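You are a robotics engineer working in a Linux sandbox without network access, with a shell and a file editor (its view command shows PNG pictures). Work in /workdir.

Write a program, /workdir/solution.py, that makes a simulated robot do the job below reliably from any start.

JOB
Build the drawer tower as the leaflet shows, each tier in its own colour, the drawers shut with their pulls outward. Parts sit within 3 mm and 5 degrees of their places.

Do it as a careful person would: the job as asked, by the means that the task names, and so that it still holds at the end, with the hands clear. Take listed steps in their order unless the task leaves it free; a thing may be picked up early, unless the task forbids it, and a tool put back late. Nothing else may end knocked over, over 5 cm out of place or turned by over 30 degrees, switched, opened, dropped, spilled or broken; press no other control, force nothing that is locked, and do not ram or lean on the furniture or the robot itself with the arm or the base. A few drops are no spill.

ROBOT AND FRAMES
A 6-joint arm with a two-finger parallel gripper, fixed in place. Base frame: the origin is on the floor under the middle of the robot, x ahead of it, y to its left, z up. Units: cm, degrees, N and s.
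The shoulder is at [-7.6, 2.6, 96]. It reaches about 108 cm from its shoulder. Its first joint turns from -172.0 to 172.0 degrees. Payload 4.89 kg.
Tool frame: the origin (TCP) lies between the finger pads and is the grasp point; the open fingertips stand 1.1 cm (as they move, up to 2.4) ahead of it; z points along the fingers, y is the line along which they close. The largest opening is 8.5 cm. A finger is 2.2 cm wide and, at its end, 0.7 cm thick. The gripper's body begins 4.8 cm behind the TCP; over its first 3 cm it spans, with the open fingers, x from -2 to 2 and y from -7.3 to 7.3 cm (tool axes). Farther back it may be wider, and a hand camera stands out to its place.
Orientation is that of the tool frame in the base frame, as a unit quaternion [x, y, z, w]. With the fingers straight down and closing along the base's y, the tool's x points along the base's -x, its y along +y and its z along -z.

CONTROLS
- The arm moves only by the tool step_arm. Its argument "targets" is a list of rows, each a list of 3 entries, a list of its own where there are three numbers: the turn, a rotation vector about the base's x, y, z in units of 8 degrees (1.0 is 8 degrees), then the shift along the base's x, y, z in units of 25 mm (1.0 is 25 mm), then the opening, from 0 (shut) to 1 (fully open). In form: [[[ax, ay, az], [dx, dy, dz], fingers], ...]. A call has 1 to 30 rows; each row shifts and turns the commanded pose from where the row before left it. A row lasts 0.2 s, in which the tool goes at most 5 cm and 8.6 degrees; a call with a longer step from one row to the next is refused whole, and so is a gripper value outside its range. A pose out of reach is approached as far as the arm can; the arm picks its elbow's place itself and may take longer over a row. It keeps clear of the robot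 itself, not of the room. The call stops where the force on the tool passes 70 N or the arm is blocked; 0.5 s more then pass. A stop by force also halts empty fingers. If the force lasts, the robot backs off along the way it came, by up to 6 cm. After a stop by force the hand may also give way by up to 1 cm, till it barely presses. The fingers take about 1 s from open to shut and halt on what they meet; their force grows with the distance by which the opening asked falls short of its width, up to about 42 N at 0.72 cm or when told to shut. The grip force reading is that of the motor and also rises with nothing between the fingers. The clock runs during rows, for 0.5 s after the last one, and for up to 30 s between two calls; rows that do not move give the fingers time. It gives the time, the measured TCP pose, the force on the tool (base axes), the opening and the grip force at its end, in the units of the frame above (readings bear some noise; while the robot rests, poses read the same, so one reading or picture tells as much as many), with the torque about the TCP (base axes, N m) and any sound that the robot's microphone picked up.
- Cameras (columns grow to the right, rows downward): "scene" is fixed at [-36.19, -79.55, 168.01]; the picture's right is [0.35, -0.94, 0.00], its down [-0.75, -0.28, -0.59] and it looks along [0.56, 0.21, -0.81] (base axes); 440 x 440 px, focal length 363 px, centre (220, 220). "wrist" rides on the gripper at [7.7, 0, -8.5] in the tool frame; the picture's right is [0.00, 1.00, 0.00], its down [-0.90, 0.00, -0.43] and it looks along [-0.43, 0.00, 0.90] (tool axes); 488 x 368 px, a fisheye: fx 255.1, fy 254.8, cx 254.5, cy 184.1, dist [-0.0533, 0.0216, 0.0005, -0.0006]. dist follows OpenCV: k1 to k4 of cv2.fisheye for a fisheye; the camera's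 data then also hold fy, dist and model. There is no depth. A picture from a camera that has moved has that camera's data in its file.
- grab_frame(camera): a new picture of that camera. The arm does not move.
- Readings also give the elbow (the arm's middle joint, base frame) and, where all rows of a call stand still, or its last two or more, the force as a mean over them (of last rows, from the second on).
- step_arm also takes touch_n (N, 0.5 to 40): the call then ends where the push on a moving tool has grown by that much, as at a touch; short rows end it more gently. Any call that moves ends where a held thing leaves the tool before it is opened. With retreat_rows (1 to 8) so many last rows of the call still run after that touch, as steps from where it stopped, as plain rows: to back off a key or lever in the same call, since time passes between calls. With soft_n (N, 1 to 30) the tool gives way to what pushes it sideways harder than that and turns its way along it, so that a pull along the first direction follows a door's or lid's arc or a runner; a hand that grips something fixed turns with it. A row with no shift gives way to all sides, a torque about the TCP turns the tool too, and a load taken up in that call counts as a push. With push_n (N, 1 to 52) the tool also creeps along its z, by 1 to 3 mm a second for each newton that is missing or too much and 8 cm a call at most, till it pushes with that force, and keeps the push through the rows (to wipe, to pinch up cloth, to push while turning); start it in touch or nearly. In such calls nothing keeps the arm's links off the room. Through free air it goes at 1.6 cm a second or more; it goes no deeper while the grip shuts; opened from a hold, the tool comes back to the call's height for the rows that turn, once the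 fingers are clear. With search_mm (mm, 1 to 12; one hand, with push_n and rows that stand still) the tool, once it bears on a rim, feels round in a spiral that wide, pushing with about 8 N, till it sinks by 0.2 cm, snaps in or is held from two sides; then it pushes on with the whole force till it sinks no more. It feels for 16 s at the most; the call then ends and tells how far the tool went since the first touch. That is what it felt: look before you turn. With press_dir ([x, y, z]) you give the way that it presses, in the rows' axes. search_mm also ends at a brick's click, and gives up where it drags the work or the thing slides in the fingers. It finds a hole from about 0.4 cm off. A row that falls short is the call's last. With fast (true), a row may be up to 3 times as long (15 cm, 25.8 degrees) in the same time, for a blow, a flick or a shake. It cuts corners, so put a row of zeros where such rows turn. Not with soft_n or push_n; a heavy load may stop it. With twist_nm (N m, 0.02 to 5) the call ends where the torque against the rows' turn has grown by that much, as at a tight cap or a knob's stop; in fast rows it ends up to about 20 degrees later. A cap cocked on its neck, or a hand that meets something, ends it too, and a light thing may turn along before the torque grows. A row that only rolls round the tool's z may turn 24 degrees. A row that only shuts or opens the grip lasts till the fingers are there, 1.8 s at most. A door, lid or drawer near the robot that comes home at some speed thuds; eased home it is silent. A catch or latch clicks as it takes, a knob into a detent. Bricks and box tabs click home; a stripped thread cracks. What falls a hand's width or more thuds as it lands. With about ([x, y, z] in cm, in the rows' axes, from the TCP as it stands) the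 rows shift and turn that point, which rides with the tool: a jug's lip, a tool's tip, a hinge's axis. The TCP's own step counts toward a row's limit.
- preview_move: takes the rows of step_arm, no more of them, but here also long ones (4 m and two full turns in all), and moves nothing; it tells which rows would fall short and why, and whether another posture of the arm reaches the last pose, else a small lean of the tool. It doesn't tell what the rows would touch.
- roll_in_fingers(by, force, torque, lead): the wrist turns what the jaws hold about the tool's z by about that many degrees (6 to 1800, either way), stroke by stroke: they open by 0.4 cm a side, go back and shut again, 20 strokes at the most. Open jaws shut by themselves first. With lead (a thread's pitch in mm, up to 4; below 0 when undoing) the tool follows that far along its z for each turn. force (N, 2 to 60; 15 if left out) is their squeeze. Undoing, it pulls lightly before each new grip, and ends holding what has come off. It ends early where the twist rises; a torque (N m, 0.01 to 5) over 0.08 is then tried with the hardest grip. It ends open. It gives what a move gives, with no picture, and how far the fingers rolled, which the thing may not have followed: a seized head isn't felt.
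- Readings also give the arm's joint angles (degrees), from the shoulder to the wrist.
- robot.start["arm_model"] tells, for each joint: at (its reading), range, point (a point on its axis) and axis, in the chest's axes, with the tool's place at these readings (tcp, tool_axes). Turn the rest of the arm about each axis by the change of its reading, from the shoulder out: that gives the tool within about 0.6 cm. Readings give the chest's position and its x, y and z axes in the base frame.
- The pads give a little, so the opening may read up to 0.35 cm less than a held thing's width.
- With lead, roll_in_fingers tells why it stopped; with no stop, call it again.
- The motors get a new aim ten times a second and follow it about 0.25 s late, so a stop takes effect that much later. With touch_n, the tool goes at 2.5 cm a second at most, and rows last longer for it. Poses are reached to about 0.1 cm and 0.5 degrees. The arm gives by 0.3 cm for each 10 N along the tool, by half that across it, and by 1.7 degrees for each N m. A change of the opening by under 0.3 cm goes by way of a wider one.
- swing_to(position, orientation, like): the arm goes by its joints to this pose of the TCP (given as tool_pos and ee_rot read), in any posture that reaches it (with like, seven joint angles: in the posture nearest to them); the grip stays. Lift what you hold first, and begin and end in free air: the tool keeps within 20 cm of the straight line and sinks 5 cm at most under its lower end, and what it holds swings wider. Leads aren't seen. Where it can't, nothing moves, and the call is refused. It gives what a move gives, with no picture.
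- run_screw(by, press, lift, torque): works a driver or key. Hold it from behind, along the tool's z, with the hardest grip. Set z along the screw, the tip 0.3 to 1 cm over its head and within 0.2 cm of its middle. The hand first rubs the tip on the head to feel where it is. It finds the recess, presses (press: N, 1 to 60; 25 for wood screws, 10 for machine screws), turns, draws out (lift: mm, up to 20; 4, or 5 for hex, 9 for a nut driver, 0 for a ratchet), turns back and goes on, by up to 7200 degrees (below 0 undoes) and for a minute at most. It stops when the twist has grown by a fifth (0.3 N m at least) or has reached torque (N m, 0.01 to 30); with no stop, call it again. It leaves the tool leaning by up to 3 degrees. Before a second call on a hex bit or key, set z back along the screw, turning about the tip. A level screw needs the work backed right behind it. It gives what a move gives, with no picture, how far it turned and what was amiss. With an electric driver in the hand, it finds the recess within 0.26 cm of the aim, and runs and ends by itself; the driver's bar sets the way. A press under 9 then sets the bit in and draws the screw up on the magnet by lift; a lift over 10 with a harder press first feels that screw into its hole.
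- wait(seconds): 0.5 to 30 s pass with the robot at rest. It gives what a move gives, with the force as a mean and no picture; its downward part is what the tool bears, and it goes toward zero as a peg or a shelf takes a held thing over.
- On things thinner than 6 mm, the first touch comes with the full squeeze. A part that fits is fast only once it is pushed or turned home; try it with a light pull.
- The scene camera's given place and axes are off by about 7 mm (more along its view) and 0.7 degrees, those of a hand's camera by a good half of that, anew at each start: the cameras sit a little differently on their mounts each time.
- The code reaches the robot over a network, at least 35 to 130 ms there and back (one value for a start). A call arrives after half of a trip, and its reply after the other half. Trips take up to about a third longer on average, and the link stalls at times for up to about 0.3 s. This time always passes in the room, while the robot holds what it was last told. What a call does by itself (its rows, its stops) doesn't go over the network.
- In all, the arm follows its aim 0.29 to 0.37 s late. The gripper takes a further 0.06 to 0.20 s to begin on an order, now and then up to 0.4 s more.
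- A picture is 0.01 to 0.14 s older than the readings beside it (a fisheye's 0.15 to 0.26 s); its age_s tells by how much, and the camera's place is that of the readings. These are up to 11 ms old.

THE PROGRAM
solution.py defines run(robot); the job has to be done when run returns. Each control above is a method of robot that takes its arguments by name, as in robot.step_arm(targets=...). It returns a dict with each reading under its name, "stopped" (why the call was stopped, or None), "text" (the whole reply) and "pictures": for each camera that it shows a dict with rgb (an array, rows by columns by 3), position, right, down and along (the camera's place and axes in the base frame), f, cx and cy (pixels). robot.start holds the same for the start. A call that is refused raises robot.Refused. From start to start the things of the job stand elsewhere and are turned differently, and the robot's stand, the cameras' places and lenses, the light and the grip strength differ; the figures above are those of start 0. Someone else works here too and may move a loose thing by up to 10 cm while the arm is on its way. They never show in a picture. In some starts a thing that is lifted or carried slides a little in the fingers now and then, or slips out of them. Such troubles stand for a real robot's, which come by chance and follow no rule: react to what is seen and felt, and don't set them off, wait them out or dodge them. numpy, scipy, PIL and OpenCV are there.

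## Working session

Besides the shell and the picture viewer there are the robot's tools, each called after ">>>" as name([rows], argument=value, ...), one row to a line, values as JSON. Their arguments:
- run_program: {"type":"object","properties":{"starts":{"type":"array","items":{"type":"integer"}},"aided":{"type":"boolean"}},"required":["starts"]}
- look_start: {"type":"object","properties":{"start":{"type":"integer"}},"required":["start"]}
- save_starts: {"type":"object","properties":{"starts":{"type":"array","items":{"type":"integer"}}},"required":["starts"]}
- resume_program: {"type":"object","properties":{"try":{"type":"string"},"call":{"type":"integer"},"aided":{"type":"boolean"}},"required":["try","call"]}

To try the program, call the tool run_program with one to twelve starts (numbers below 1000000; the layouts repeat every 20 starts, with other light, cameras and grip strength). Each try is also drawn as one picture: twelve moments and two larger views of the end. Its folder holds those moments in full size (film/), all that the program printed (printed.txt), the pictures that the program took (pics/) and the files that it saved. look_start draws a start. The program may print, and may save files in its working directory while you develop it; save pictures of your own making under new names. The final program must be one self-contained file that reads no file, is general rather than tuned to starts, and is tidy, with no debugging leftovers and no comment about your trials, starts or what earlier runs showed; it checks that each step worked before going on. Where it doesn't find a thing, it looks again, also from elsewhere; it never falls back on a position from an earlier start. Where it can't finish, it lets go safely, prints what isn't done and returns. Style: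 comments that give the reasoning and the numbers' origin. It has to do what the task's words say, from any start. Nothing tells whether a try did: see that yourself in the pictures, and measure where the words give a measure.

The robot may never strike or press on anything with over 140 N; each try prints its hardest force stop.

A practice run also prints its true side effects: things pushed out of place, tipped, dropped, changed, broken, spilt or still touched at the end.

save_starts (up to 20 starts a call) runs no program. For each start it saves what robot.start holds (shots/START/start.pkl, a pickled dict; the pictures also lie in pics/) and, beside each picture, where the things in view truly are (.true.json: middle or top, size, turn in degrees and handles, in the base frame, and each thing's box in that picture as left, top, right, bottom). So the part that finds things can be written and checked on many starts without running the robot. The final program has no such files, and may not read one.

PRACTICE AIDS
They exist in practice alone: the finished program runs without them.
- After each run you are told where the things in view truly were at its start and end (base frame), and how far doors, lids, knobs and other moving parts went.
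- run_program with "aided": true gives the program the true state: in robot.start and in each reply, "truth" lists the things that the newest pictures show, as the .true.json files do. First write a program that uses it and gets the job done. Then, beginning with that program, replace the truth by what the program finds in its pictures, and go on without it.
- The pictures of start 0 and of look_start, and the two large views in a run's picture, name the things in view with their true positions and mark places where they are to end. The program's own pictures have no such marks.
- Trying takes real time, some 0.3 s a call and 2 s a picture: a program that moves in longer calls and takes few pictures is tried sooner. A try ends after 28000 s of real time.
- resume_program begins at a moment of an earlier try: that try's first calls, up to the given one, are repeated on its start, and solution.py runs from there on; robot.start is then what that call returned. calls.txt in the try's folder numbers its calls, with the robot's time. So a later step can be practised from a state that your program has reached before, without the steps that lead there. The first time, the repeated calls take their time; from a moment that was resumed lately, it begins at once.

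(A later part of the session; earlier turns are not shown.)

>>> run_program(starts=[3,0,14])

```text
start 3: the program ran to its end; ended at 1384 s after 819 calls; force stops 0; side effects: none; picture: runs/029_start3/film.png
truly, at the start (base frame, cm): tower base middle [54.1, -67.6, 77.8], turned 111.0 degrees; side panel middle [35.1, -96.1, 78.6], turned 129.0 degrees; side panel middle [32.8, -93.3, 78.6], turned 129.0 degrees; wide drawer middle [67.2, -51.2, 77.6], turned -46.0 degrees; divider middle [21.6, -79.5, 77.3], turned 129.0 degrees; divider middle [19.7, -77.1, 77.3], turned 129.0 degrees; deck middle [64.6, -29.7, 78.2], turned -46.0 degrees; side panel middle [30.6, -90.5, 78.6], turned 129.0 degrees; side panel middle [28.3, -87.7, 78.6], turned 129.0 degrees; small drawer middle [36.4, -51.8, 77.1], turned -76.0 degrees; small drawer middle [41.2, -81.4, 77.6], turned -136.0 degrees; deck middle [76.6, -42.1, 78.2], turned -46.0 degrees; side panel middle [26.0, -84.9, 78.6], turned 129.0 degrees; side panel middle [23.7, -82.1, 78.6], turned 129.0 degrees; small drawer middle [32.9, -73.3, 77.6], turned 129.0 degrees; small drawer middle [27.4, -66.6, 77.6], turned 129.0 degrees
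truly, at the end (base frame, cm): tower base middle [49.5, -57.7, 77.8], turned -113.0 degrees; side panel middle [47.0, -63.8, 78.3], turned -113.0 degrees; side panel middle [52.1, -51.7, 78.3], turned -113.0 degrees; wide drawer middle [48.8, -57.3, 78.1], turned -113.0 degrees; deck middle [49.6, -57.8, 83.3], turned -113.0 degrees; side panel middle [47.0, -63.8, 83.7], turned -113.0 degrees; side panel middle [52.1, -51.8, 83.7], turned -113.0 degrees; small drawer middle [49.9, -54.5, 83.5], turned -113.0 degrees; small drawer middle [47.6, -60.4, 83.5], turned -113.0 degrees; deck middle [49.6, -57.9, 88.7], turned -113.0 degrees; side panel middle [47.1, -64.0, 89.1], turned -113.0 degrees; side panel middle [52.1, -51.9, 89.1], turned -113.0 degrees; small drawer middle [47.7, -60.4, 88.9], turned -112.0 degrees; small drawer middle [50.0, -54.8, 88.9], turned -113.0 degrees; tower lid middle [49.6, -57.9, 92.6], turned -112.0 degrees; pen cup middle [50.3, -61.8, 95.3], turned 68.0 degrees
Trouble: the white small drawer catches on the tower.
Trouble: the white small drawer catches on the tower.
Trouble: the blue small drawer catches on the tower.
The tower is built and its drawers are shut.

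start 0: the program ran to its end; ended at 724 s after 470 calls; force stops 0; side effects: none; picture: runs/029_start0/film.png
truly, at the start (base frame, cm): tower base middle [34.6, -65.7, 77.8], turned -137.0 degrees; side panel middle [18.9, -98.1, 78.6], turned 135.0 degrees; side panel middle [16.3, -95.5, 78.6], turned 135.0 degrees; wide drawer middle [51.7, -53.7, 77.6], turned -50.0 degrees; divider middle [3.7, -82.9, 77.3], turned 135.0 degrees; divider middle [1.6, -80.8, 77.3], turned 135.0 degrees; deck middle [50.6, -32.1, 78.2], turned -50.0 degrees; side panel middle [13.8, -93.0, 78.6], turned 135.0 degrees; side panel middle [11.2, -90.4, 78.6], turned 135.0 degrees; small drawer middle [31.0, -100.3, 77.1], turned -110.0 degrees; small drawer middle [25.8, -86.0, 77.6], turned 142.0 degrees; deck middle [61.8, -45.2, 78.2], turned -50.0 degrees; side panel middle [8.7, -87.9, 78.6], turned 135.0 degrees; side panel middle [6.1, -85.3, 78.6], turned 135.0 degrees; small drawer middle [25.3, -54.1, 77.1], turned -97.0 degrees; small drawer middle [10.7, -70.1, 77.6], turned 162.0 degrees
truly, at the end (base frame, cm): tower base middle [38.0, -62.9, 77.8], turned -138.0 degrees; side panel middle [33.2, -67.2, 78.3], turned -138.0 degrees; side panel middle [43.0, -58.5, 78.3], turned -138.0 degrees; wide drawer middle [37.5, -62.2, 78.1], turned -138.0 degrees; deck middle [37.4, -62.4, 84.0], turned -138.0 degrees; side panel middle [13.8, -93.0, 78.6], turned 135.0 degrees; side panel middle [11.2, -90.4, 78.6], turned 135.0 degrees; small drawer middle [31.0, -100.3, 77.1], turned -110.0 degrees; small drawer middle [25.8, -86.0, 77.6], turned 142.0 degrees; deck middle [61.8, -45.2, 78.2], turned -50.0 degrees; side panel middle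 [8.7, -87.9, 78.6], turned 135.0 degrees; side panel middle [6.1, -85.3, 78.6], turned 135.0 degrees; small drawer middle [25.3, -54.1, 77.1], turned -97.0 degrees; small drawer middle [10.7, -70.1, 77.6], turned 162.0 degrees; tower lid middle [40.7, -40.5, 76.7], turned -50.0 degrees; pen cup middle [21.6, -77.7, 78.6], turned 161.0 degrees
Trouble: the white deck does not go in.
Trouble: there is nowhere to put the white deck.
Trouble: there is nowhere to put the white deck.
Trouble: there is nowhere to put the white deck.
Trouble: there is nowhere to put the white deck.
Trouble: there is nowhere to put the white deck.
Trouble: there is nowhere to put the white deck.
Stopped: 7 tries in a row failed. Not done: white deck, white side, white side, blue deck, blue side, blue side, blue top, white small drawer, white small drawer, blue small drawer, blue small drawer, pink cup.

start 14: the program ran to its end; ended at 1041 s after 623 calls; force stops 0; side effects: none; picture: runs/029_start14/film.png
truly, at the start (base frame, cm): tower base middle [40.4, -53.1, 77.8], turned 108.0 degrees; side panel middle [24.8, -83.4, 78.6], turned 136.0 degrees; side panel middle [22.3, -80.9, 78.6], turned 136.0 degrees; wide drawer middle [59.9, -42.4, 77.6], turned -49.0 degrees; divider middle [9.5, -68.6, 77.3], turned 136.0 degrees; divider middle [7.3, -66.5, 77.3], turned 136.0 degrees; deck middle [58.6, -20.8, 78.2], turned -49.0 degrees; side panel middle [19.7, -78.4, 78.6], turned 136.0 degrees; side panel middle [17.1, -75.9, 78.6], turned 136.0 degrees; small drawer middle [32.3, -73.0, 77.6], turned 136.0 degrees; small drawer middle [29.0, -41.1, 77.1], turned -112.0 degrees; deck middle [69.9, -33.8, 78.2], turned -49.0 degrees; side panel middle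 [14.5, -73.4, 78.6], turned 136.0 degrees; side panel middle [11.9, -70.9, 78.6], turned 136.0 degrees; small drawer middle [19.9, -61.1, 77.6], turned 136.0 degrees; small drawer middle [13.7, -55.1, 77.6], turned 136.0 degrees
truly, at the end (base frame, cm): tower base middle [44.3, -50.1, 77.8], turned -143.0 degrees; side panel middle [39.1, -54.1, 78.3], turned -142.0 degrees; side panel middle [49.5, -46.2, 78.3], turned -143.0 degrees; wide drawer middle [43.8, -49.5, 78.1], turned -143.0 degrees; deck middle [44.4, -50.2, 83.3], turned -143.0 degrees; side panel middle [39.2, -54.2, 83.7], turned -142.0 degrees; side panel middle [49.5, -46.2, 83.7], turned -142.0 degrees; small drawer middle [41.4, -51.5, 83.5], turned -143.0 degrees; small drawer middle [46.3, -47.7, 83.5], turned -142.0 degrees; deck middle [44.4, -50.2, 88.7], turned -142.0 degrees; side panel middle [39.2, -54.3, 89.1], turned -142.0 degrees; side panel middle [49.6, -46.3, 89.1], turned -142.0 degrees; small drawer middle [41.5, -51.5, 88.9], turned -143.0 degrees; small drawer middle [46.4, -47.8, 88.9], turned -143.0 degrees; tower lid middle [44.4, -50.3, 92.6], turned -142.0 degrees; pen cup middle [43.1, -54.0, 95.3], turned -143.0 degrees
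The tower is built and its drawers are shut.
```

```bash
cd /workdir; sed -n '/STEP 6 /,$p' runs/029_start0/log.txt | cut -c1-170 | head -70
```

```text
STEP 6 ('deck', 'white') 440.4 call 268
plan white deck 0.0 [-44.66  26.94 112.61 139.56  90.     5.14] [-72.25  43.21  73.86 117.07  90.    66.03]
  refit 46 white deck 0.98 38.1 [ 0.03 -0.04  0.01 -0.    0.    0.02]
  gripped 0.4 38.0 [-0.34  0.31  0.9 ] [ 0.09 -0.02  0.03 -0.26 -0.01  0.08]
  lifted 0.4 [-0.41  0.11 -1.37] 457.3
  held 47 white deck 0.91 0.91  [-0.    0.    0.02  0.07  0.02  0.  ]
  held 48 white deck 0.97 0.96  [ 0.   -0.   -0.01 -0.04 -0.02  0.  ]
  track 48 pink base [0.75 0.83] [-0.   -0.02  0.09] MOVED [-0.   -0.43 -0.05]
  held 49 white deck 0.93 0.93  [-0.   -0.    0.    0.02 -0.05  0.01]
  seat [ 0.1  -0.03  0.74  0.05 -0.16  0.02] 0.4
  held 50 white deck 0.94 0.94  [ 0.   -0.   -0.01 -0.04 -0.03  0.  ]
  seat [-0.02 -0.02  0.73  0.08 -0.2   0.  ] 0.4
  held 51 white deck 0.92 0.92  [-0.    0.    0.03  0.1   0.    0.02]
  seat [ 0.02  0.02  0.78 -0.24 -0.23 -0.  ] 0.4
  held 52 white deck 0.95 0.95  [-0.    0.    0.01  0.02  0.05 -0.  ]
  seat [-0.03 -0.09  0.76  0.02 -0.04 -0.  ] 0.4
  held 53 white deck 0.93 0.93  [ 0.   -0.   -0.02 -0.07  0.02 -0.01]
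  seat [-0.03  0.01  0.73 -0.06 -0.01 -0.05] 0.4
  held 54 white deck 0.95 0.95  [-0.    0.    0.02  0.07 -0.05  0.  ]
  seat [-0.03  0.03  0.75  0.04 -0.07 -0.01] 0.4
  held 55 white deck 0.94 0.93  [ 0.    0.    0.    0.01  0.03 -0.  ]
  held 56 white deck 0.94 0.95  [-0.    0.    0.02  0.06  0.02 -0.  ]
  track 56 pink base [0.78 0.78] [-0.    0.03  0.18]  [0.   0.01 0.55]
  held 57 white deck 0.94 0.95  [-0.01 -0.01  0.02  0.14 -0.08  0.07]
  seat [ 0.16 -0.02  0.78 -0.01 -0.05  0.22] 0.4
  held 58 white deck 0.95 0.94  [ 0.   -0.   -0.02 -0.09 -0.02 -0.  ]
  seat [ 0.07 -0.02  0.76 -0.05 -0.1  -0.07] 0.4
  held 59 white deck 0.9 0.9  [-0.   -0.    0.01  0.03  0.   -0.01]
  seat [ 0.02 -0.    0.76 -0.2   0.11  0.24] 0.4
  held 60 white deck 0.93 0.95  [ 0.   -0.   -0.02 -0.08  0.01 -0.  ]
  seat [-0.13 -0.06  0.78 -0.13 -0.04 -0.14] 0.4
  held 61 white deck 0.95 0.95  [ 0.   -0.   -0.01 -0.07  0.03 -0.01]
  seat [ 0.05 -0.11  0.77 -0.25 -0.05  0.25] 0.4
  held 62 white deck 0.92 0.92  [-0.   -0.01 -0.    0.04  0.04  0.03]
  seat [ 0.09  0.06  0.74 -0.04  0.07  0.22] 0.4
  held 63 white deck 0.94 0.96  [-0.    0.    0.01  0.06 -0.04  0.02]
  held 64 white deck 0.94 0.92  [-0.   -0.    0.    0.01 -0.07  0.02]
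  track 64 pink base [0.78 0.78] [ 0.   -0.02  0.2 ]  [0.   0.   0.42]
  held 65 white deck 0.94 0.94  [-0.   -0.    0.    0.01 -0.03  0.01]
  seat [ 0.05 -0.01  0.73  0.02 -0.09  0.13] 0.4
  held 66 white deck 0.93 0.93  [-0.    0.    0.    0.01 -0.01 -0.  ]
  seat [ 0.03  0.03  0.76  0.03 -0.1   0.27] 0.4
  held 67 white deck 0.93 0.93  [ 0.   -0.   -0.01 -0.04  0.03 -0.01]
  seat [ 0.06  0.03  0.75 -0.03 -0.03  0.25] 0.4
  held 68 white deck 0.96 0.97  [ 0.   -0.   -0.01 -0.04 -0.   -0.01]
  seat [ 0.01 -0.02  0.73  0.13 -0.05 -0.25] 0.4
  held 69 white deck 0.96 0.97  [ 0.    0.    0.    0.    0.02 -0.  ]
  seat [-0.04 -0.04  0.74 -0.01  0.01  0.25] 0.4
  held 70 white deck 0.91 0.93  [ 0.   -0.   -0.   -0.02 -0.02 -0.  ]
  seat [-0.   -0.05  0.74 -0.03 -0.02  0.18] 0.4
  held 71 white deck 0.95 0.93  [-0.    0.    0.02  0.08 -0.02  0.02]
  seat [-0.02 -0.02  0.73  0.07 -0.09 -0.34] 0.4
  held 72 white deck 0.94 0.92  [-0.   -0.    0.01  0.07 -0.05  0.02]
  seat [ 0.07  0.01  0.78  0.06 -0.03 -0.27] 0.4
  held 73 white deck 0.91 0.91  [ 0.    0.    0.    0.01  0.07 -0.  ]
  seat [-0.   -0.    0.76  0.04 -0.1   0.1 ] 0.4
  held 74 white deck 0.93 0.93  [ 0.01 -0.   -0.03 -0.12  0.02 -0.02]
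  seat [-0.03 -0.    0.78 -0.01  0.07  0.06] 0.4
  held 75 white deck 0.97 0.97  [ 0.   -0.   -0.02 -0.08  0.02 -0.01]
TROUBLE the white deck does not go in call 464 676.8
TROUBLE there is nowhere to put the white deck call 465 679.6
TROUBLE there is nowhere to put the white deck call 465 679.6
TROUBLE there is nowhere to put the white deck call 465 679.6
TROUBLE there is nowhere to put the white deck call 465 679.6
TROUBLE there is nowhere to put the white deck call 465 679.6
TROUBLE there is nowhere to put the white deck call 465 679.6
```

View /workdir/runs/029_start3/film.png

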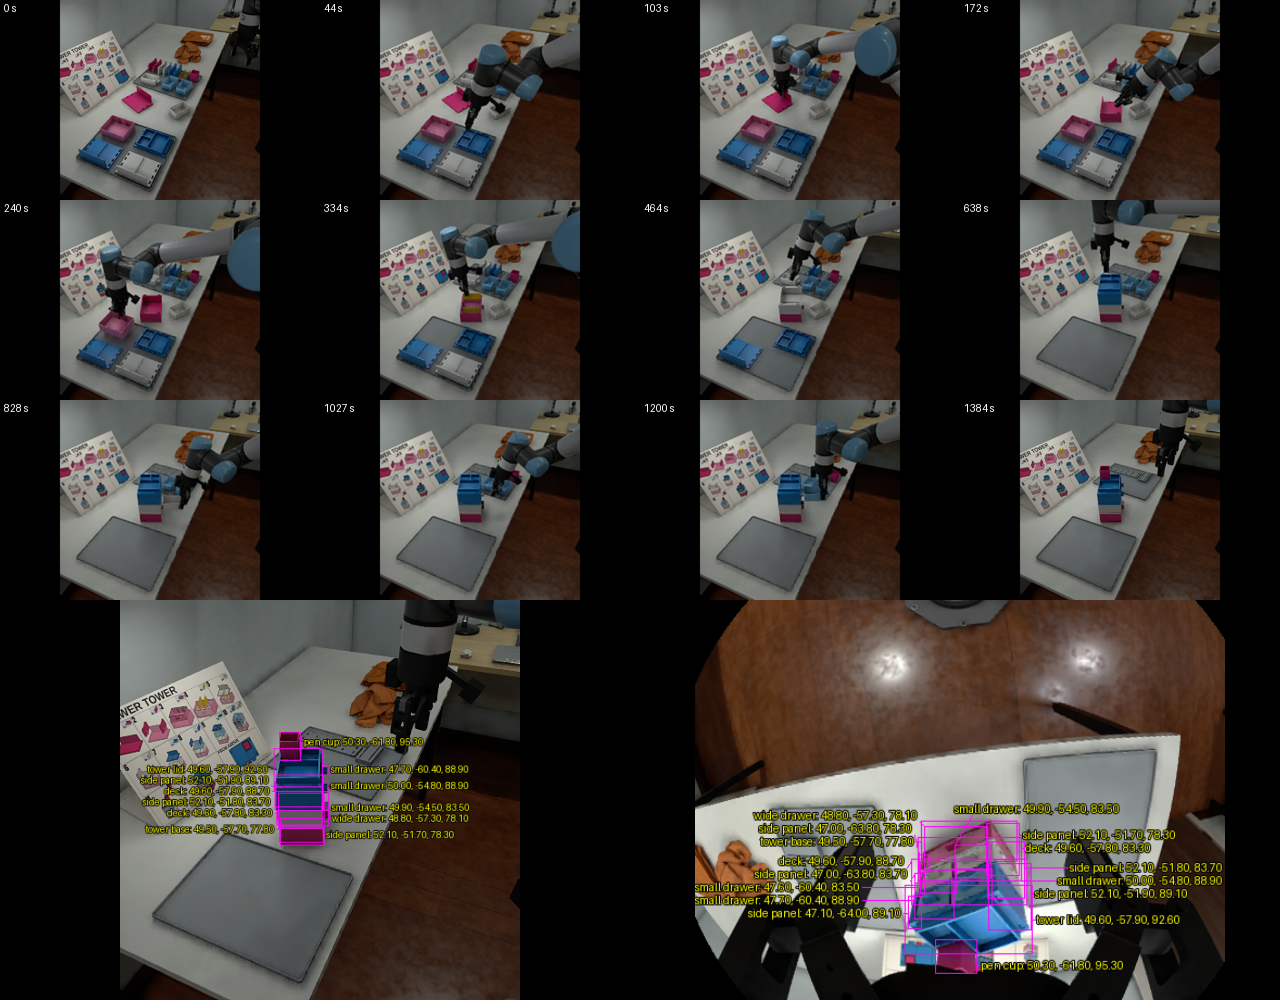

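```bash
cd /workdir && cat dev/ov.py; python dev/ov.py 029:0 48 56 -s 3 -c 2 2>&1 | tail -3
```

```text
# python dev/ov.py RUN ids... [-s scale] [-c cols] [-n no overlay]
exec(open('/workdir/dev/lib.py').read())
a=sys.argv[1:]; r=a.pop(0).split(':'); d=glob.glob('/workdir/runs/%s_start%s'%(r[0],r[1] if r[1:] else '*'))[0]; sc=2; cols=2; plain=False; crop=None; ids=[]
while a:
    k=a.pop(0)
    if k=='-s': sc=float(a.pop(0))
    elif k=='-c': cols=int(a.pop(0))
    elif k=='-n': plain=True
    elif k=='-k': crop=[int(x) for x in a.pop(0).split(',')]
    else: ids.append(int(k))
ims=[]
for i in ids:
    f='%s/v%03d.pk'%(d,i); v=loadv(f); ps=[Part(*p) for p in pickle.load(open(f,'rb'))[4] if p[0]!='leaflet']
    im=overlay(v,[] if plain else ps,sc)
    if crop: im=im[int(crop[1]*sc):int(crop[3]*sc),int(crop[0]*sc):int(crop[2]*sc)]
    ims.append(im)
grid(ims,cols)
```

View /workdir/v/a.png

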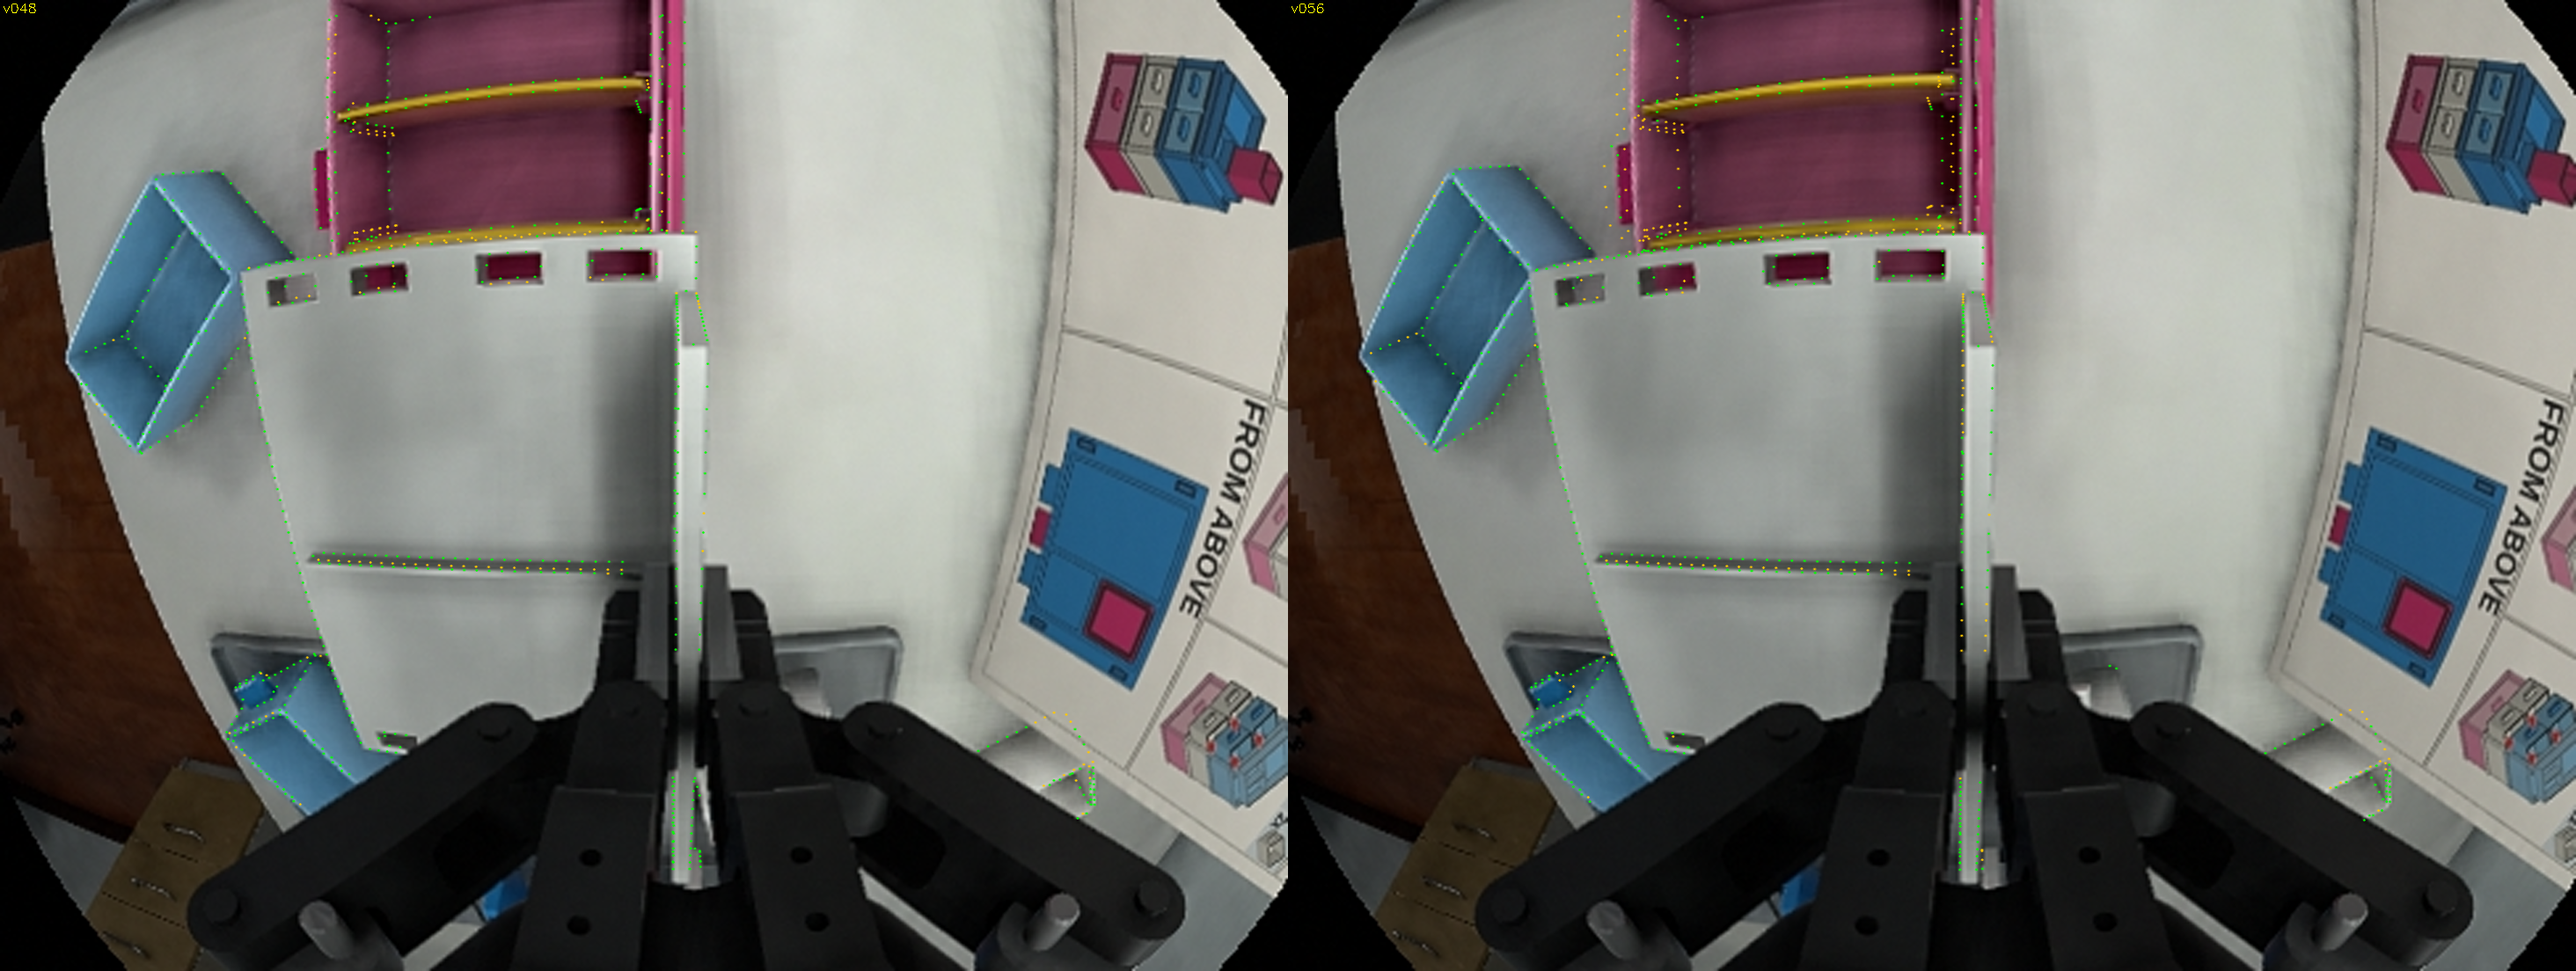

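```bash
cd /workdir && sed -n '/STEP 13 /,/STEP 15/p' runs/029_start3/log.txt | cut -c1-150 | head -110
```

```text
STEP 13 ('small drawer', 'white') 640.4 call 370
plan white small drawer 1.5 [-79.62  30.79 109.37 139.4   80.03 -94.39] [-66.32  31.65  97.54 136.42  83.07 -43.58]
  refit 71 white small drawer 0.83 7.8 [ 0.08 -0.03  0.03  0.    0.   -0.53]
  gripped 5.81 38.2 [ 0.19 -0.05  0.07] [ 0.05 -0.05  0.04  0.01  0.06 -0.11]
  lifted 5.81 [ 0.14  0.09 -0.38] 655.6
  held 72 white small drawer 0.22 0.73 MOVED [-0.   -0.   -2.31  0.03 -0.91  0.1 ]
  track 73 white deck [0.85 0.85] [-0.04 -0.11 -0.11]  [-0.   -0.   -0.04]
  held 74 white small drawer 0.91 0.91  [-0.01 -0.    0.01  0.17  0.34 -0.02]
  slid False [ 0.06 -8.82  0.29 -0.01  0.06  0.19] [-0.7 -1.   0.3]
  held 75 white small drawer 0.9 0.91  [-0.   -0.    0.    0.08  0.3   0.  ]
  slid False [ 0.04 -8.8   0.36  0.07  0.18  0.03] [-0.3  0.2 -0.4]
  held 76 white small drawer 0.9 0.91  [-0.01 -0.    0.02  0.05  0.36  0.02]
  slid False [ 0.14 -8.87  0.33 -0.14 -0.05 -0.02] [-1.2 -0.8 -0.4]
  held 77 white small drawer 0.91 0.91  [-0.   -0.    0.   -0.    0.07 -0.  ]
  slid False [-0.17 -9.42  0.34  0.15  0.02  0.09] [-1.4  0.4 -0.4]
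  held 78 white small drawer 0.91 0.9  [ 0.   -0.    0.    0.01 -0.03  0.  ]
  slid False [ 0.05 -9.41 -0.01  0.04  0.05 -0.03] [-0.7 -0.6 -0.4]
  held 79 white small drawer 0.91 0.91  [ 0.01 -0.   -0.01  0.   -0.01  0.  ]
  slid False [ 0.05 -9.39  0.5   0.04  0.09  0.01] [-0.4  0.3 -0.5]
TROUBLE the white small drawer catches on the tower call 434 737.4
place 4659 -11.3 63.0 -37 0 1.8
  held 80 white small drawer 0.88 0.89  [-0.02  0.01  0.03 -0.16  0.3  -0.01]
  refit 81 white small drawer 0.87 10.4 [-0.06  0.05  0.03 -0.   -0.   -0.38]
  refit 84 blue small drawer 0.96 13.1 [ 0.04 -0.02 -0.   -0.   -0.   -0.04]
  refit 84 blue small drawer 0.89 19.0 [-0.02 -0.05 -0.   -0.   -0.    0.17]
  refit 83 white small drawer 0.86 14.2 [ 0.1   0.06  0.   -0.    0.    0.83]
around [ 37.04 -49.25  77.  ] 3 lacking []
search: lacking []
plan white small drawer 1.5 [-51.24  29.44 115.   154.14  87.6  -13.76] [-66.34  31.53  97.76 136.52  83.08 -43.5 ]
  refit 85 white small drawer 0.92 16.8 [-0.07 -0.08  0.03 -0.   -0.   -0.86]
  gripped 5.82 37.3 [-0.12 -0.01  0.15] [-0.09 -0.06 -0.09  0.28  0.23  0.26]
  lifted 5.82 [-0.11  0.07 -0.42] 793.7
  held 86 white small drawer 0.8 0.77  [ 0.01 -0.   -0.02  0.02 -0.12  0.01]
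  track 87 white deck [0.86 0.86] [-0.02  0.12 -0.06]  [ 0.    0.   -0.02]
  held 88 white small drawer 0.52 0.86 MOVED [ 0.04  0.02 -0.06  0.17  1.23  0.4 ]
  slid False [ 0.01 -8.49  0.16 -0.01  0.23  0.12] [-0.1  0.2  1.2]
  held 89 white small drawer 0.84 0.84  [ 0.    0.   -0.    0.06  0.05  0.  ]
  slid False [ 0.11 -8.96  0.38 -0.13 -0.24 -0.34] [-0.8  0.4 -0.9]
  held 90 white small drawer 0.83 0.84  [-0.01 -0.    0.01  0.01  0.03  0.01]
  slid False [ 0.19 -8.97  0.32  0.04 -0.1  -0.  ] [ 0.   0.1 -1.2]
  held 91 white small drawer 0.83 0.83  [ 0.    0.   -0.    0.03 -0.    0.  ]
  slid False [-0.17 -9.51  0.32 -0.09 -0.08  0.19] [ 0.7  0.2 -0.3]
  held 92 white small drawer 0.85 0.84  [ 0.01 -0.   -0.01 -0.01 -0.03  0.01]
  slid False [-0.06 -9.54  0.01  0.3   0.5   0.16] [-0.2  0.9 -0.6]
  held 93 white small drawer 0.85 0.84  [-0.01 -0.    0.01  0.01  0.02  0.02]
  slid False [ 0.1  -8.94  0.53 -0.29  0.07  0.02] [-0.4  0.  -0.9]
TROUBLE the white small drawer catches on the tower call 518 868.3
place 4659 -11.3 63.0 -37 0 1.8
  held 94 white small drawer 0.72 0.77 MOVED [-0.06  0.    0.08 -0.66  1.25 -0.01]
  refit 95 white small drawer 0.92 21.5 [-0.   -0.02  0.03 -0.   -0.    0.05]
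  refit 98 blue small drawer 0.92 14.3 [ 0.01  0.02 -0.   -0.    0.   -0.01]
  refit 98 blue small drawer 0.88 23.5 [-0.01 -0.   -0.   -0.   -0.   -0.22]
  refit 97 white small drawer 0.84 22.8 [ 0.08  0.1   0.   -0.    0.    0.83]
around [ 37.12 -49.35  77.  ] 3 lacking []
search: lacking []
plan white small drawer 1.5 [-51.26  29.49 114.88 154.06  87.52 -14.23] [-66.25  31.63  97.58 136.47  83.1  -43.35]
  refit 99 white small drawer 0.91 27.1 [-0.08 -0.08  0.02  0.    0.   -0.81]
  gripped 5.83 37.7 [-0.3  -0.19  2.54] [ 0.07  0.26  0.13 -0.1  -0.02  0.15]
  lifted 5.83 [ 0.26 -0.05 -0.5 ] 918.8
  held 100 white small drawer 0.86 0.85  [ 0.03  0.   -0.02 -0.02 -0.21 -0.03]
  track 101 white deck [0.74 0.77] [-0.   -0.01 -0.19]  [ 0.01 -0.   -0.15]
  held 102 white small drawer 0.71 0.79  [ 0.01 -0.   -0.01  0.15  0.54 -0.06]
  slid False [ 0.1  -8.93  0.21  0.35 -0.13  0.05] [-0.4  1.  -0.3]
  held 103 white small drawer 0.79 0.79  [ 0.   -0.   -0.    0.07  0.2  -0.01]
  slid True [ 0.07 -3.36  0.34 -0.08  0.03  0.05] [ 0.4  0.4 -0.3]
  pushed  0.21 [-0.3  0.1  0.1]
  track 104 white deck [0.67 0.63] [ 0.06 -0.03 -0.17]  [ 0.01 -0.   -0.08]
  check 104 white small drawer 0.62 [ 0.02 -0.19 -0.01 -0.04  0.03 -0.35]
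STEP 14 ('small drawer', 'white') 974.8 call 576
plan white small drawer 1.5 [-77.73  57.67  58.74 125.01  84.87 -30.58] [-70.15  35.29  91.01 133.12  82.67 -46.89]
  refit 105 white small drawer 0.85 12.1 [ 0.07  0.07  0.02 -0.   -0.    0.44]
  gripped 5.81 37.7 [0.1  0.04 0.08] [ 0.03 -0.09 -0.14 -0.02 -0.13 -0.01]
  lifted 5.81 [ 0.05  0.03 -0.44] 992.5
  held 106 white small drawer 0.81 0.82  [ 0.03  0.01 -0.02 -0.03 -0.25 -0.1 ]
  track 107 white deck [0.8 0.8] [ 0.03  0.01 -0.03]  [-0.   -0.    0.05]
  held 108 white small drawer 0.78 0.78  [ 0.   -0.    0.01  0.22 -0.08  0.04]
  slid False [ 0.03 -3.73  0.2   0.04 -0.06 -0.17] [-0.2  0.  -0.8]
  pushed  0.01 [ 0.1  0.4 -0.1]
  track 109 white deck [0.68 0.68] [ 0.01  0.02 -0.06]  [ 0. -0.  0.]
  check 109 white small drawer 0.87 [-0.03  0.01  0.01 -0.55 -0.06  0.64]
STEP 15 ('small drawer', 'blue') 1031.7 call 607
```

```bash
cd /workdir && for s in 3 0 14; do echo == $s; grep -E "STEP|seat|slid|MOVED|TROUBLE|LOST|stood|SOUND" runs/029_start$s/log.txt | cut -c1-110 | awk '{ if ($1=="STEP") printf "\n%s %s %s %s: ", $2,$3,$4,$(NF-2); else if ($1=="seat") printf "S%s ", $0 ~ /\[ / ? $5 : $4; else if ($1=="slid") printf "D%s ", $2; else if ($0 ~ /MOVED/) printf "M "; else printf "%s ", $1}'; echo; done
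```

```text
== 3

0 ('base', 'pink') 61.1: 
1 ('side', 'pink') 127.7: S0.01 
2 ('side', 'pink') 174.7: M M stood S0.03 
3 ('wide drawer', 225.3: S0.1 
4 ('divider', 'yellow') 268.2: S0.14 
5 ('divider', 'yellow') 308.5: S0.1 
6 ('deck', 'white') 347.2: S0.08 
7 ('side', 'white') 389.9: S0.01 
8 ('side', 'white') 426.2: S0.04 
9 ('deck', 'blue') 467.1: S0.01 
10 ('side', 'blue') 509.6: M stood S-0.01 
11 ('side', 'blue') 555.2: S-0.01 
12 ('top', 'blue') 594.2: S0.03 
13 ('small drawer', 640.4: M DFalse DFalse DFalse DFalse DFalse DFalse TROUBLE M DFalse DFalse DFalse DFalse DFalse DFalse TROUBLE M DFalse DTrue 
14 ('small drawer', 974.8: DFalse 
15 ('small drawer', 1031.7: M DFalse DFalse DFalse DFalse DFalse DFalse TROUBLE DFalse DFalse DFalse DTrue 
16 ('small drawer', 1247.5: M DFalse DTrue 
17 ('cup', 'pink') 1323.1: M M S0.28 
== 0

0 ('base', 'pink') 67.9: 
1 ('side', 'pink') 135.2: S0.6 S0.04 
2 ('side', 'pink') 184.9: M stood M S0.82 S0.61 stood S0.7 S0.7 S0.7 S0.03 
3 ('wide drawer', 308.8: S0.17 
4 ('divider', 'yellow') 357.5: S0.14 
5 ('divider', 'yellow') 399.2: M S0.14 
6 ('deck', 'white') 440.4: M S0.74 S0.73 S0.78 S0.76 S0.73 S0.75 S0.78 S0.76 S0.76 S0.78 S0.77 S0.74 S0.73 S0.76 S0.75 S0.73 S0.74 S0.74 S0.73 S0.78 S0.76 S0.78 TROUBLE TROUBLE TROUBLE TROUBLE TROUBLE TROUBLE TROUBLE 
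== 14

0 ('base', 'pink') 61.5: 
1 ('side', 'pink') 118.5: S-0. 
2 ('side', 'pink') 163.7: S0.52 S-0. 
3 ('wide drawer', 215.3: S0.11 
4 ('divider', 'yellow') 259.4: S0.1 
5 ('divider', 'yellow') 295.8: M S0.11 
6 ('deck', 'white') 333.2: S0.01 
7 ('side', 'white') 368.8: M stood S0.02 
8 ('side', 'white') 413.5: S0.74 S0.56 stood M S-0.16 
9 ('deck', 'blue') 481.7: S0.02 
10 ('side', 'blue') 532.2: S0.02 
11 ('side', 'blue') 573.2: M stood M S-0.58 
12 ('top', 'blue') 620.7: S0.09 
13 ('small drawer', 673.0: DFalse DFalse DFalse DTrue 
14 ('small drawer', 766.8: DTrue 
15 ('small drawer', 831.1: DTrue 
16 ('small drawer', 893.9: M DTrue 
17 ('cup', 'pink') 955.0: S0.07 
```

```bash
cd /workdir && sed -n '/STEP 1 /,/STEP 3/p' runs/029_start0/log.txt | cut -c1-150; echo; sed -n '/STEP 7 /,/STEP 9/p;/STEP 11 /,/STEP 12/p' runs/029_start14/log.txt | cut -c1-150;  sed -n '/STEP 2 /,/STEP 3/p;/STEP 17/,$p' runs/029_start3/log.txt | cut -c1-150
```

```text
STEP 1 ('side', 'pink') 135.2 call 64
plan pink side 2.0 [-87.89  75.26  23.08 112.3  104.47  45.14] [-72.13  35.43 105.81 159.64  82.03 -22.63]
  refit 18 pink side 0.76 0.0 [ 0.11  0.05  0.   -0.    0.   -0.11]
  gripped 0.89 41.9 [0.16 0.14 0.2 ] [ 0.06  0.    0.14 -0.24  0.12  0.02]
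  lifted 0.89 [-0.08  0.11  0.1 ] 151.2
  edgewise 19 pink side 8 5.2 [0.   0.05 0.2 ] 
  edgewise 20 pink side 8 5.6 [-0.03 -0.05 -0.4 ] 
  track 20 pink base [0.93 0.93] [-0.04 -0.01  0.03]  [-0. -0. -0.]
  seat [-0.04 -0.05  0.6  -0.12 -0.2  -0.05] 0.89
  edgewise 21 pink side 8 5.6 [ 0.   0.  -0.2] 
  seat [0.01 0.03 0.04 0.06 0.07 0.  ] 0.89
  track 22 pink base [0.89 0.89] [ 0.    0.02 -0.37]  [ 0.   -0.   -0.03]
  check 22 pink side 0.89 [ 0.01  0.05  0.01  0.35 -0.12  0.21]
STEP 2 ('side', 'pink') 184.9 call 96
plan pink side 4.0 [ -82.49   78.27   26.48  132.    120.49 -135.42] [-87.56  41.23 110.45 184.78  66.13 148.18]
  refit 23 pink side 0.93 0.0 [ 0.09  0.1   0.   -0.    0.   -0.62]
  gripped 0.88 41.2 [ 0.41 -0.4   0.16] [ 0.01 -0.07 -0.11  0.15  0.02  0.36]
  lifted 0.88 [-0.09  0.07 -0.26] 209.2
  edgewise 24 pink side 8 5.0 [ 0.05 -0.15 -0.25] 
  edgewise 25 pink side 8 4.6 [0.   0.35 1.  ] MOVED
  track 25 pink base [0.83 0.83] [-0.02 -0.01  0.11]  [-0.    0.    0.01]
  stood [-0.   -0.06  0.14  0.05  0.2   0.03]
  gripped 0.88 42.4 [ 0.   -0.19  0.1 ] [-0.05  0.03 -0.05  0.15 -0.09  0.11]
  edgewise 26 pink side 8 4.3 [ 0.1  -0.15  1.49] MOVED
  seat [-0.01 -0.07  0.82  0.11  0.21  0.11] 0.88
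  edgewise 27 pink side 8 3.7 [ 0.15 -0.1   0.5 ] 
  seat [ 0.   -0.04  0.61 -0.05 -0.34 -0.13] 0.88
  edgewise 28 pink side 8 4.5 [ 0.1  -0.15  0.25] 
  stood [ 0.    0.07  0.03 -0.3   0.29  0.43]
  gripped 0.87 42.0 [-0.2  -0.02  0.27] [ 0.    0.1   0.02 -0.13 -0.32 -0.16]
  edgewise 29 pink side 8 4.4 [-0.07 -0.1  -0.26] 
  seat [-0.01  0.08  0.7   0.11  0.21  0.  ] 0.87
  edgewise 30 pink side 8 4.8 [-0.03 -0.1  -0.26] 
  seat [-0.05 -0.    0.7   0.06  0.03 -0.1 ] 0.87
  edgewise 31 pink side 8 5.2 [-0.03 -0.1  -0.26] 
  seat [ 0.03 -0.07  0.7   0.06 -0.04  0.1 ] 0.87
  edgewise 32 pink side 8 5.0 [-0.05 -0.1  -0.26] 
  seat [ 0.08  0.01  0.03 -0.04 -0.09  0.22] 0.87
  track 33 pink base [0.92 0.93] [-0.11  0.01  0.26]  [-0.01  0.    0.02]
  check 33 pink side 0.85 [ 0.   -0.01  0.03  0.04 -0.04 -0.17]
STEP 3 ('wide drawer', 'pink') 308.8 call 185

STEP 7 ('side', 'white') 368.8 call 205
plan white side 0.0 [-91.8   48.03  72.06 120.09  90.    42.22] [-58.96  28.79  97.85 126.64  90.    -6.69]
  refit 44 white side 0.81 0.0 [ 0.05 -0.01  0.    0.    0.   -0.35]
  gripped 0.88 25.4 [0.07 0.12 0.28] [ 0.04  0.01  0.07 -0.26  0.02  0.17]
  lifted 0.88 [-0.07 -0.12 -0.15] 384.8
  edgewise 45 white side 8 4.8 [ 0.   -0.05 -0.28] 
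  edgewise 46 white side 8 3.9 [ 0.03  0.2  -0.28] MOVED
  track 46 white deck [0.77 0.76] [-0.01  0.05  0.07]  [ 0.    0.   -0.01]
  stood [-0.02  0.07  0.07  0.37 -0.22 -0.04]
  gripped 0.9 26.2 [ 0.03 -0.31  0.13] [ 0.03  0.02 -0.03  0.16 -0.2  -0.01]
  edgewise 47 white side 8 4.4 [ 0.05 -0.05 -0.42] 
  seat [-0.03 -0.03  0.02 -0.    0.14 -0.03] 0.9
  track 48 white deck [0.74 0.75] [ 0.02  0.02 -0.1 ]  [ 0.    0.   -0.02]
  check 48 white side 0.74 [ 0.01 -0.03 -0.01  0.21 -0.01 -0.16]
STEP 8 ('side', 'white') 413.5 call 234
plan white side 0.0 [-89.88  51.79  64.78 116.56  90.    44.09] [-70.8   28.97  97.55 126.52  90.   -18.5 ]
  refit 49 white side 0.79 0.0 [ 0.1   0.03  0.   -0.    0.   -0.08]
  gripped 0.89 26.2 [0.33 0.21 0.11] [ 0.   -0.03 -0.02 -0.11 -0.04  0.21]
  lifted 0.89 [-0.12 -0.08 -0.45] 430.2
  edgewise 50 white side 8 4.2 [ 0.   -0.1  -0.54] 
  edgewise 51 white side 8 3.9 [ 0.03 -0.05 -0.13] 
  track 51 white deck [0.67 0.67] [-0.12  0.04 -0.06]  [-0.01  0.01  0.17]
  seat [ 0.05  0.05  0.74  0.04 -0.31  0.23] 0.89
  edgewise 52 white side 8 4.2 [ 0.05 -0.05 -0.27] 
  seat [-0.   -0.05  0.56  0.1  -0.05  0.11] 0.89
  edgewise 53 white side 8 4.5 [ 0.05 -0.05 -0.27] 
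  stood [-0.01  0.14  0.03  0.2  -0.01 -0.27]
  gripped 0.93 25.7 [-0.25 -0.22  0.09] [-0.13 -0.04  0.03  0.2   0.16  0.26]
  edgewise 54 white side 8 4.3 [0.05 0.7  0.  ] MOVED
  seat [-0.08 -0.02 -0.16 -0.15  0.21  0.07] 0.87
  track 55 white deck [0.71 0.76] [-0.   -0.07  0.16]  [ 0.   -0.01  0.01]
  check 55 white side 0.73 [-0.01 -0.12 -0.06 -0.53 -0.09  0.17]
STEP 9 ('deck', 'blue') 481.7 call 284
STEP 11 ('side', 'blue') 573.2 call 344
plan blue side 0.0 [-93.89  44.62  78.6  123.22  90.    40.11] [-70.7   25.02  94.41 119.42  90.   -18.67]
  refit 65 blue side 0.71 0.0 [ 0.    0.01  0.   -0.    0.   -0.28]
  gripped 0.89 26.2 [0.12 0.28 0.08] [ 0.12  0.02 -0.06  0.21  0.09 -0.08]
  lifted 0.89 [-0.12  0.26 -0.09] 591.9
  edgewise 66 blue side 8 4.0 [ 0.05  0.05 -0.16] 
  edgewise 67 blue side 8 3.6 [ 0.   -0.1  -1.26] MOVED
  track 67 blue deck [0.66 0.64] [-0.06  0.06  0.12]  [-0.    0.01  0.06]
  stood [-0.01  0.    0.15  0.14 -0.2   0.07]
  gripped 0.89 25.7 [-0.17 -0.14  0.  ] [-0.02  0.02  0.    0.16 -0.2   0.12]
  edgewise 68 blue side 8 3.7 [0.1  0.6  0.14] MOVED
  seat [ 0.08  0.01 -0.58  0.06 -0.22  0.01] 0.89
  track 69 blue deck [0.75 0.8 ] [ 0.04 -0.07  0.08]  [ 0.01 -0.01 -0.04]
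  check 69 blue side 0.77 [ 0.03 -0.    0.05  0.62  0.26  0.07]
STEP 12 ('top', 'blue') 620.7 call 374
STEP 2 ('side', 'pink') 174.7 call 78
plan pink side 9.0 [-75.1   81.44  15.99 120.74 112.72  64.89] [-75.92  41.91  96.78 157.79  66.42 -49.12]
  refit 22 pink side 0.76 0.0 [ 0.08  0.01  0.   -0.   -0.    0.41]
  gripped 0.92 38.2 [-1.01  1.59  0.16] [-0.02 -0.06  0.02  0.07 -0.02  0.2 ]
  lifted 0.84 [ 0.44  0.13 -0.33] 192.7
  edgewise 23 pink side 8 4.5 [0.   0.2  0.48] MOVED
  edgewise 24 pink side 8 4.6 [0.03 0.25 0.24] MOVED
  track 24 pink base [0.8 0.8] [-0.05  0.08 -0.01]  [-0.   -0.    0.01]
  stood [ 0.    0.12 -0.01  0.34  0.08  0.19]
  gripped 0.88 38.6 [-0.11 -0.13  0.09] [-0.06 -0.02 -0.    0.03  0.01 -0.39]
  edgewise 25 pink side 8 5.1 [ 0.   -0.05  0.  ] 
  seat [ 0.02  0.03  0.03 -0.03  0.07  0.2 ] 0.88
  track 26 pink base [0.77 0.78] [-0.02  0.01  0.15]  [ 0.   -0.    0.02]
  check 26 pink side 0.8 [-0.05  0.02  0.02  0.23  0.73  0.39]
STEP 3 ('wide drawer', 'pink') 225.3 call 109
STEP 17 ('cup', 'pink') 1323.1 call 787
plan pink cup 3.0 [-100.04   39.92   99.86  160.47   67.78  134.95] [ -56.17   33.1    80.66  131.55  114.56 -127.69]
  refit 138 pink cup 0.82 0.0 [ 0.    0.08  0.02  0.   -0.    0.34]
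  gripped 4.23 38.9 [ 0.01 -0.19  0.22] [ 0.15 -0.07 -0.07  0.06 -0.28  0.03]
  lifted 4.23 [ 0.25  0.06 -0.39] 1344.2
  held 139 pink cup 0.57 0.82 MOVED [-0.03  0.04  0.29 -0.43 -2.25 -0.16]
  held 140 pink cup 0.4 0.79 MOVED [-0.07 -0.01  0.23 -0.09  0.76  0.06]
  track 140 blue top [0.83 0.83] [-0.09 -0.07  0.16]  [-0.   -0.    0.05]
  seat [ 0.06 -0.01  0.28 -0.   -0.35  0.16] 4.23
  track 141 blue top [0.86 0.86] [-0.01 -0.   -0.05]  [-0.    0.   -0.01]
  check 141 pink cup 0.85 [ 0.12  0.01  0.13  0.7  -0.64 -0.02]
  track 142 pink base [0.8  0.78] [-0.03 -0.08 -0.36]  [-0.06 -0.   -0.16]
  check 142 pink wide drawer 0.83 [-0.1  -0.12 -0.01 -0.47  0.12  0.08]
  track 143 white deck [0.84 0.84] [ 0.01  0.05 -0.2 ]  [ 0.    0.01 -0.05]
  check 143 white small drawer 0.82 [ 0.01 -0.14  0.01 -0.2   0.14 -0.14]
  track 143 white deck [0.8  0.83] [ 0.01  0.01 -0.05]  [ 0.   -0.   -0.02]
  check 143 white small drawer 0.78 [-0.01  0.01  0.01 -0.24  0.03  0.52]
  track 144 blue deck [0.91 0.89] [0.1  0.09 0.27]  [0.   0.   0.03]
  check 144 blue small drawer 0.95 [ 0.07 -0.1   0.   -0.29 -0.12 -0.32]
  track 144 blue deck [0.9 0.9] [0.   0.01 0.02]  [ 0. -0.  0.]
  check 144 blue small drawer 0.96 [-0.1  -0.05  0.01 -0.6  -0.3   1.01]
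```

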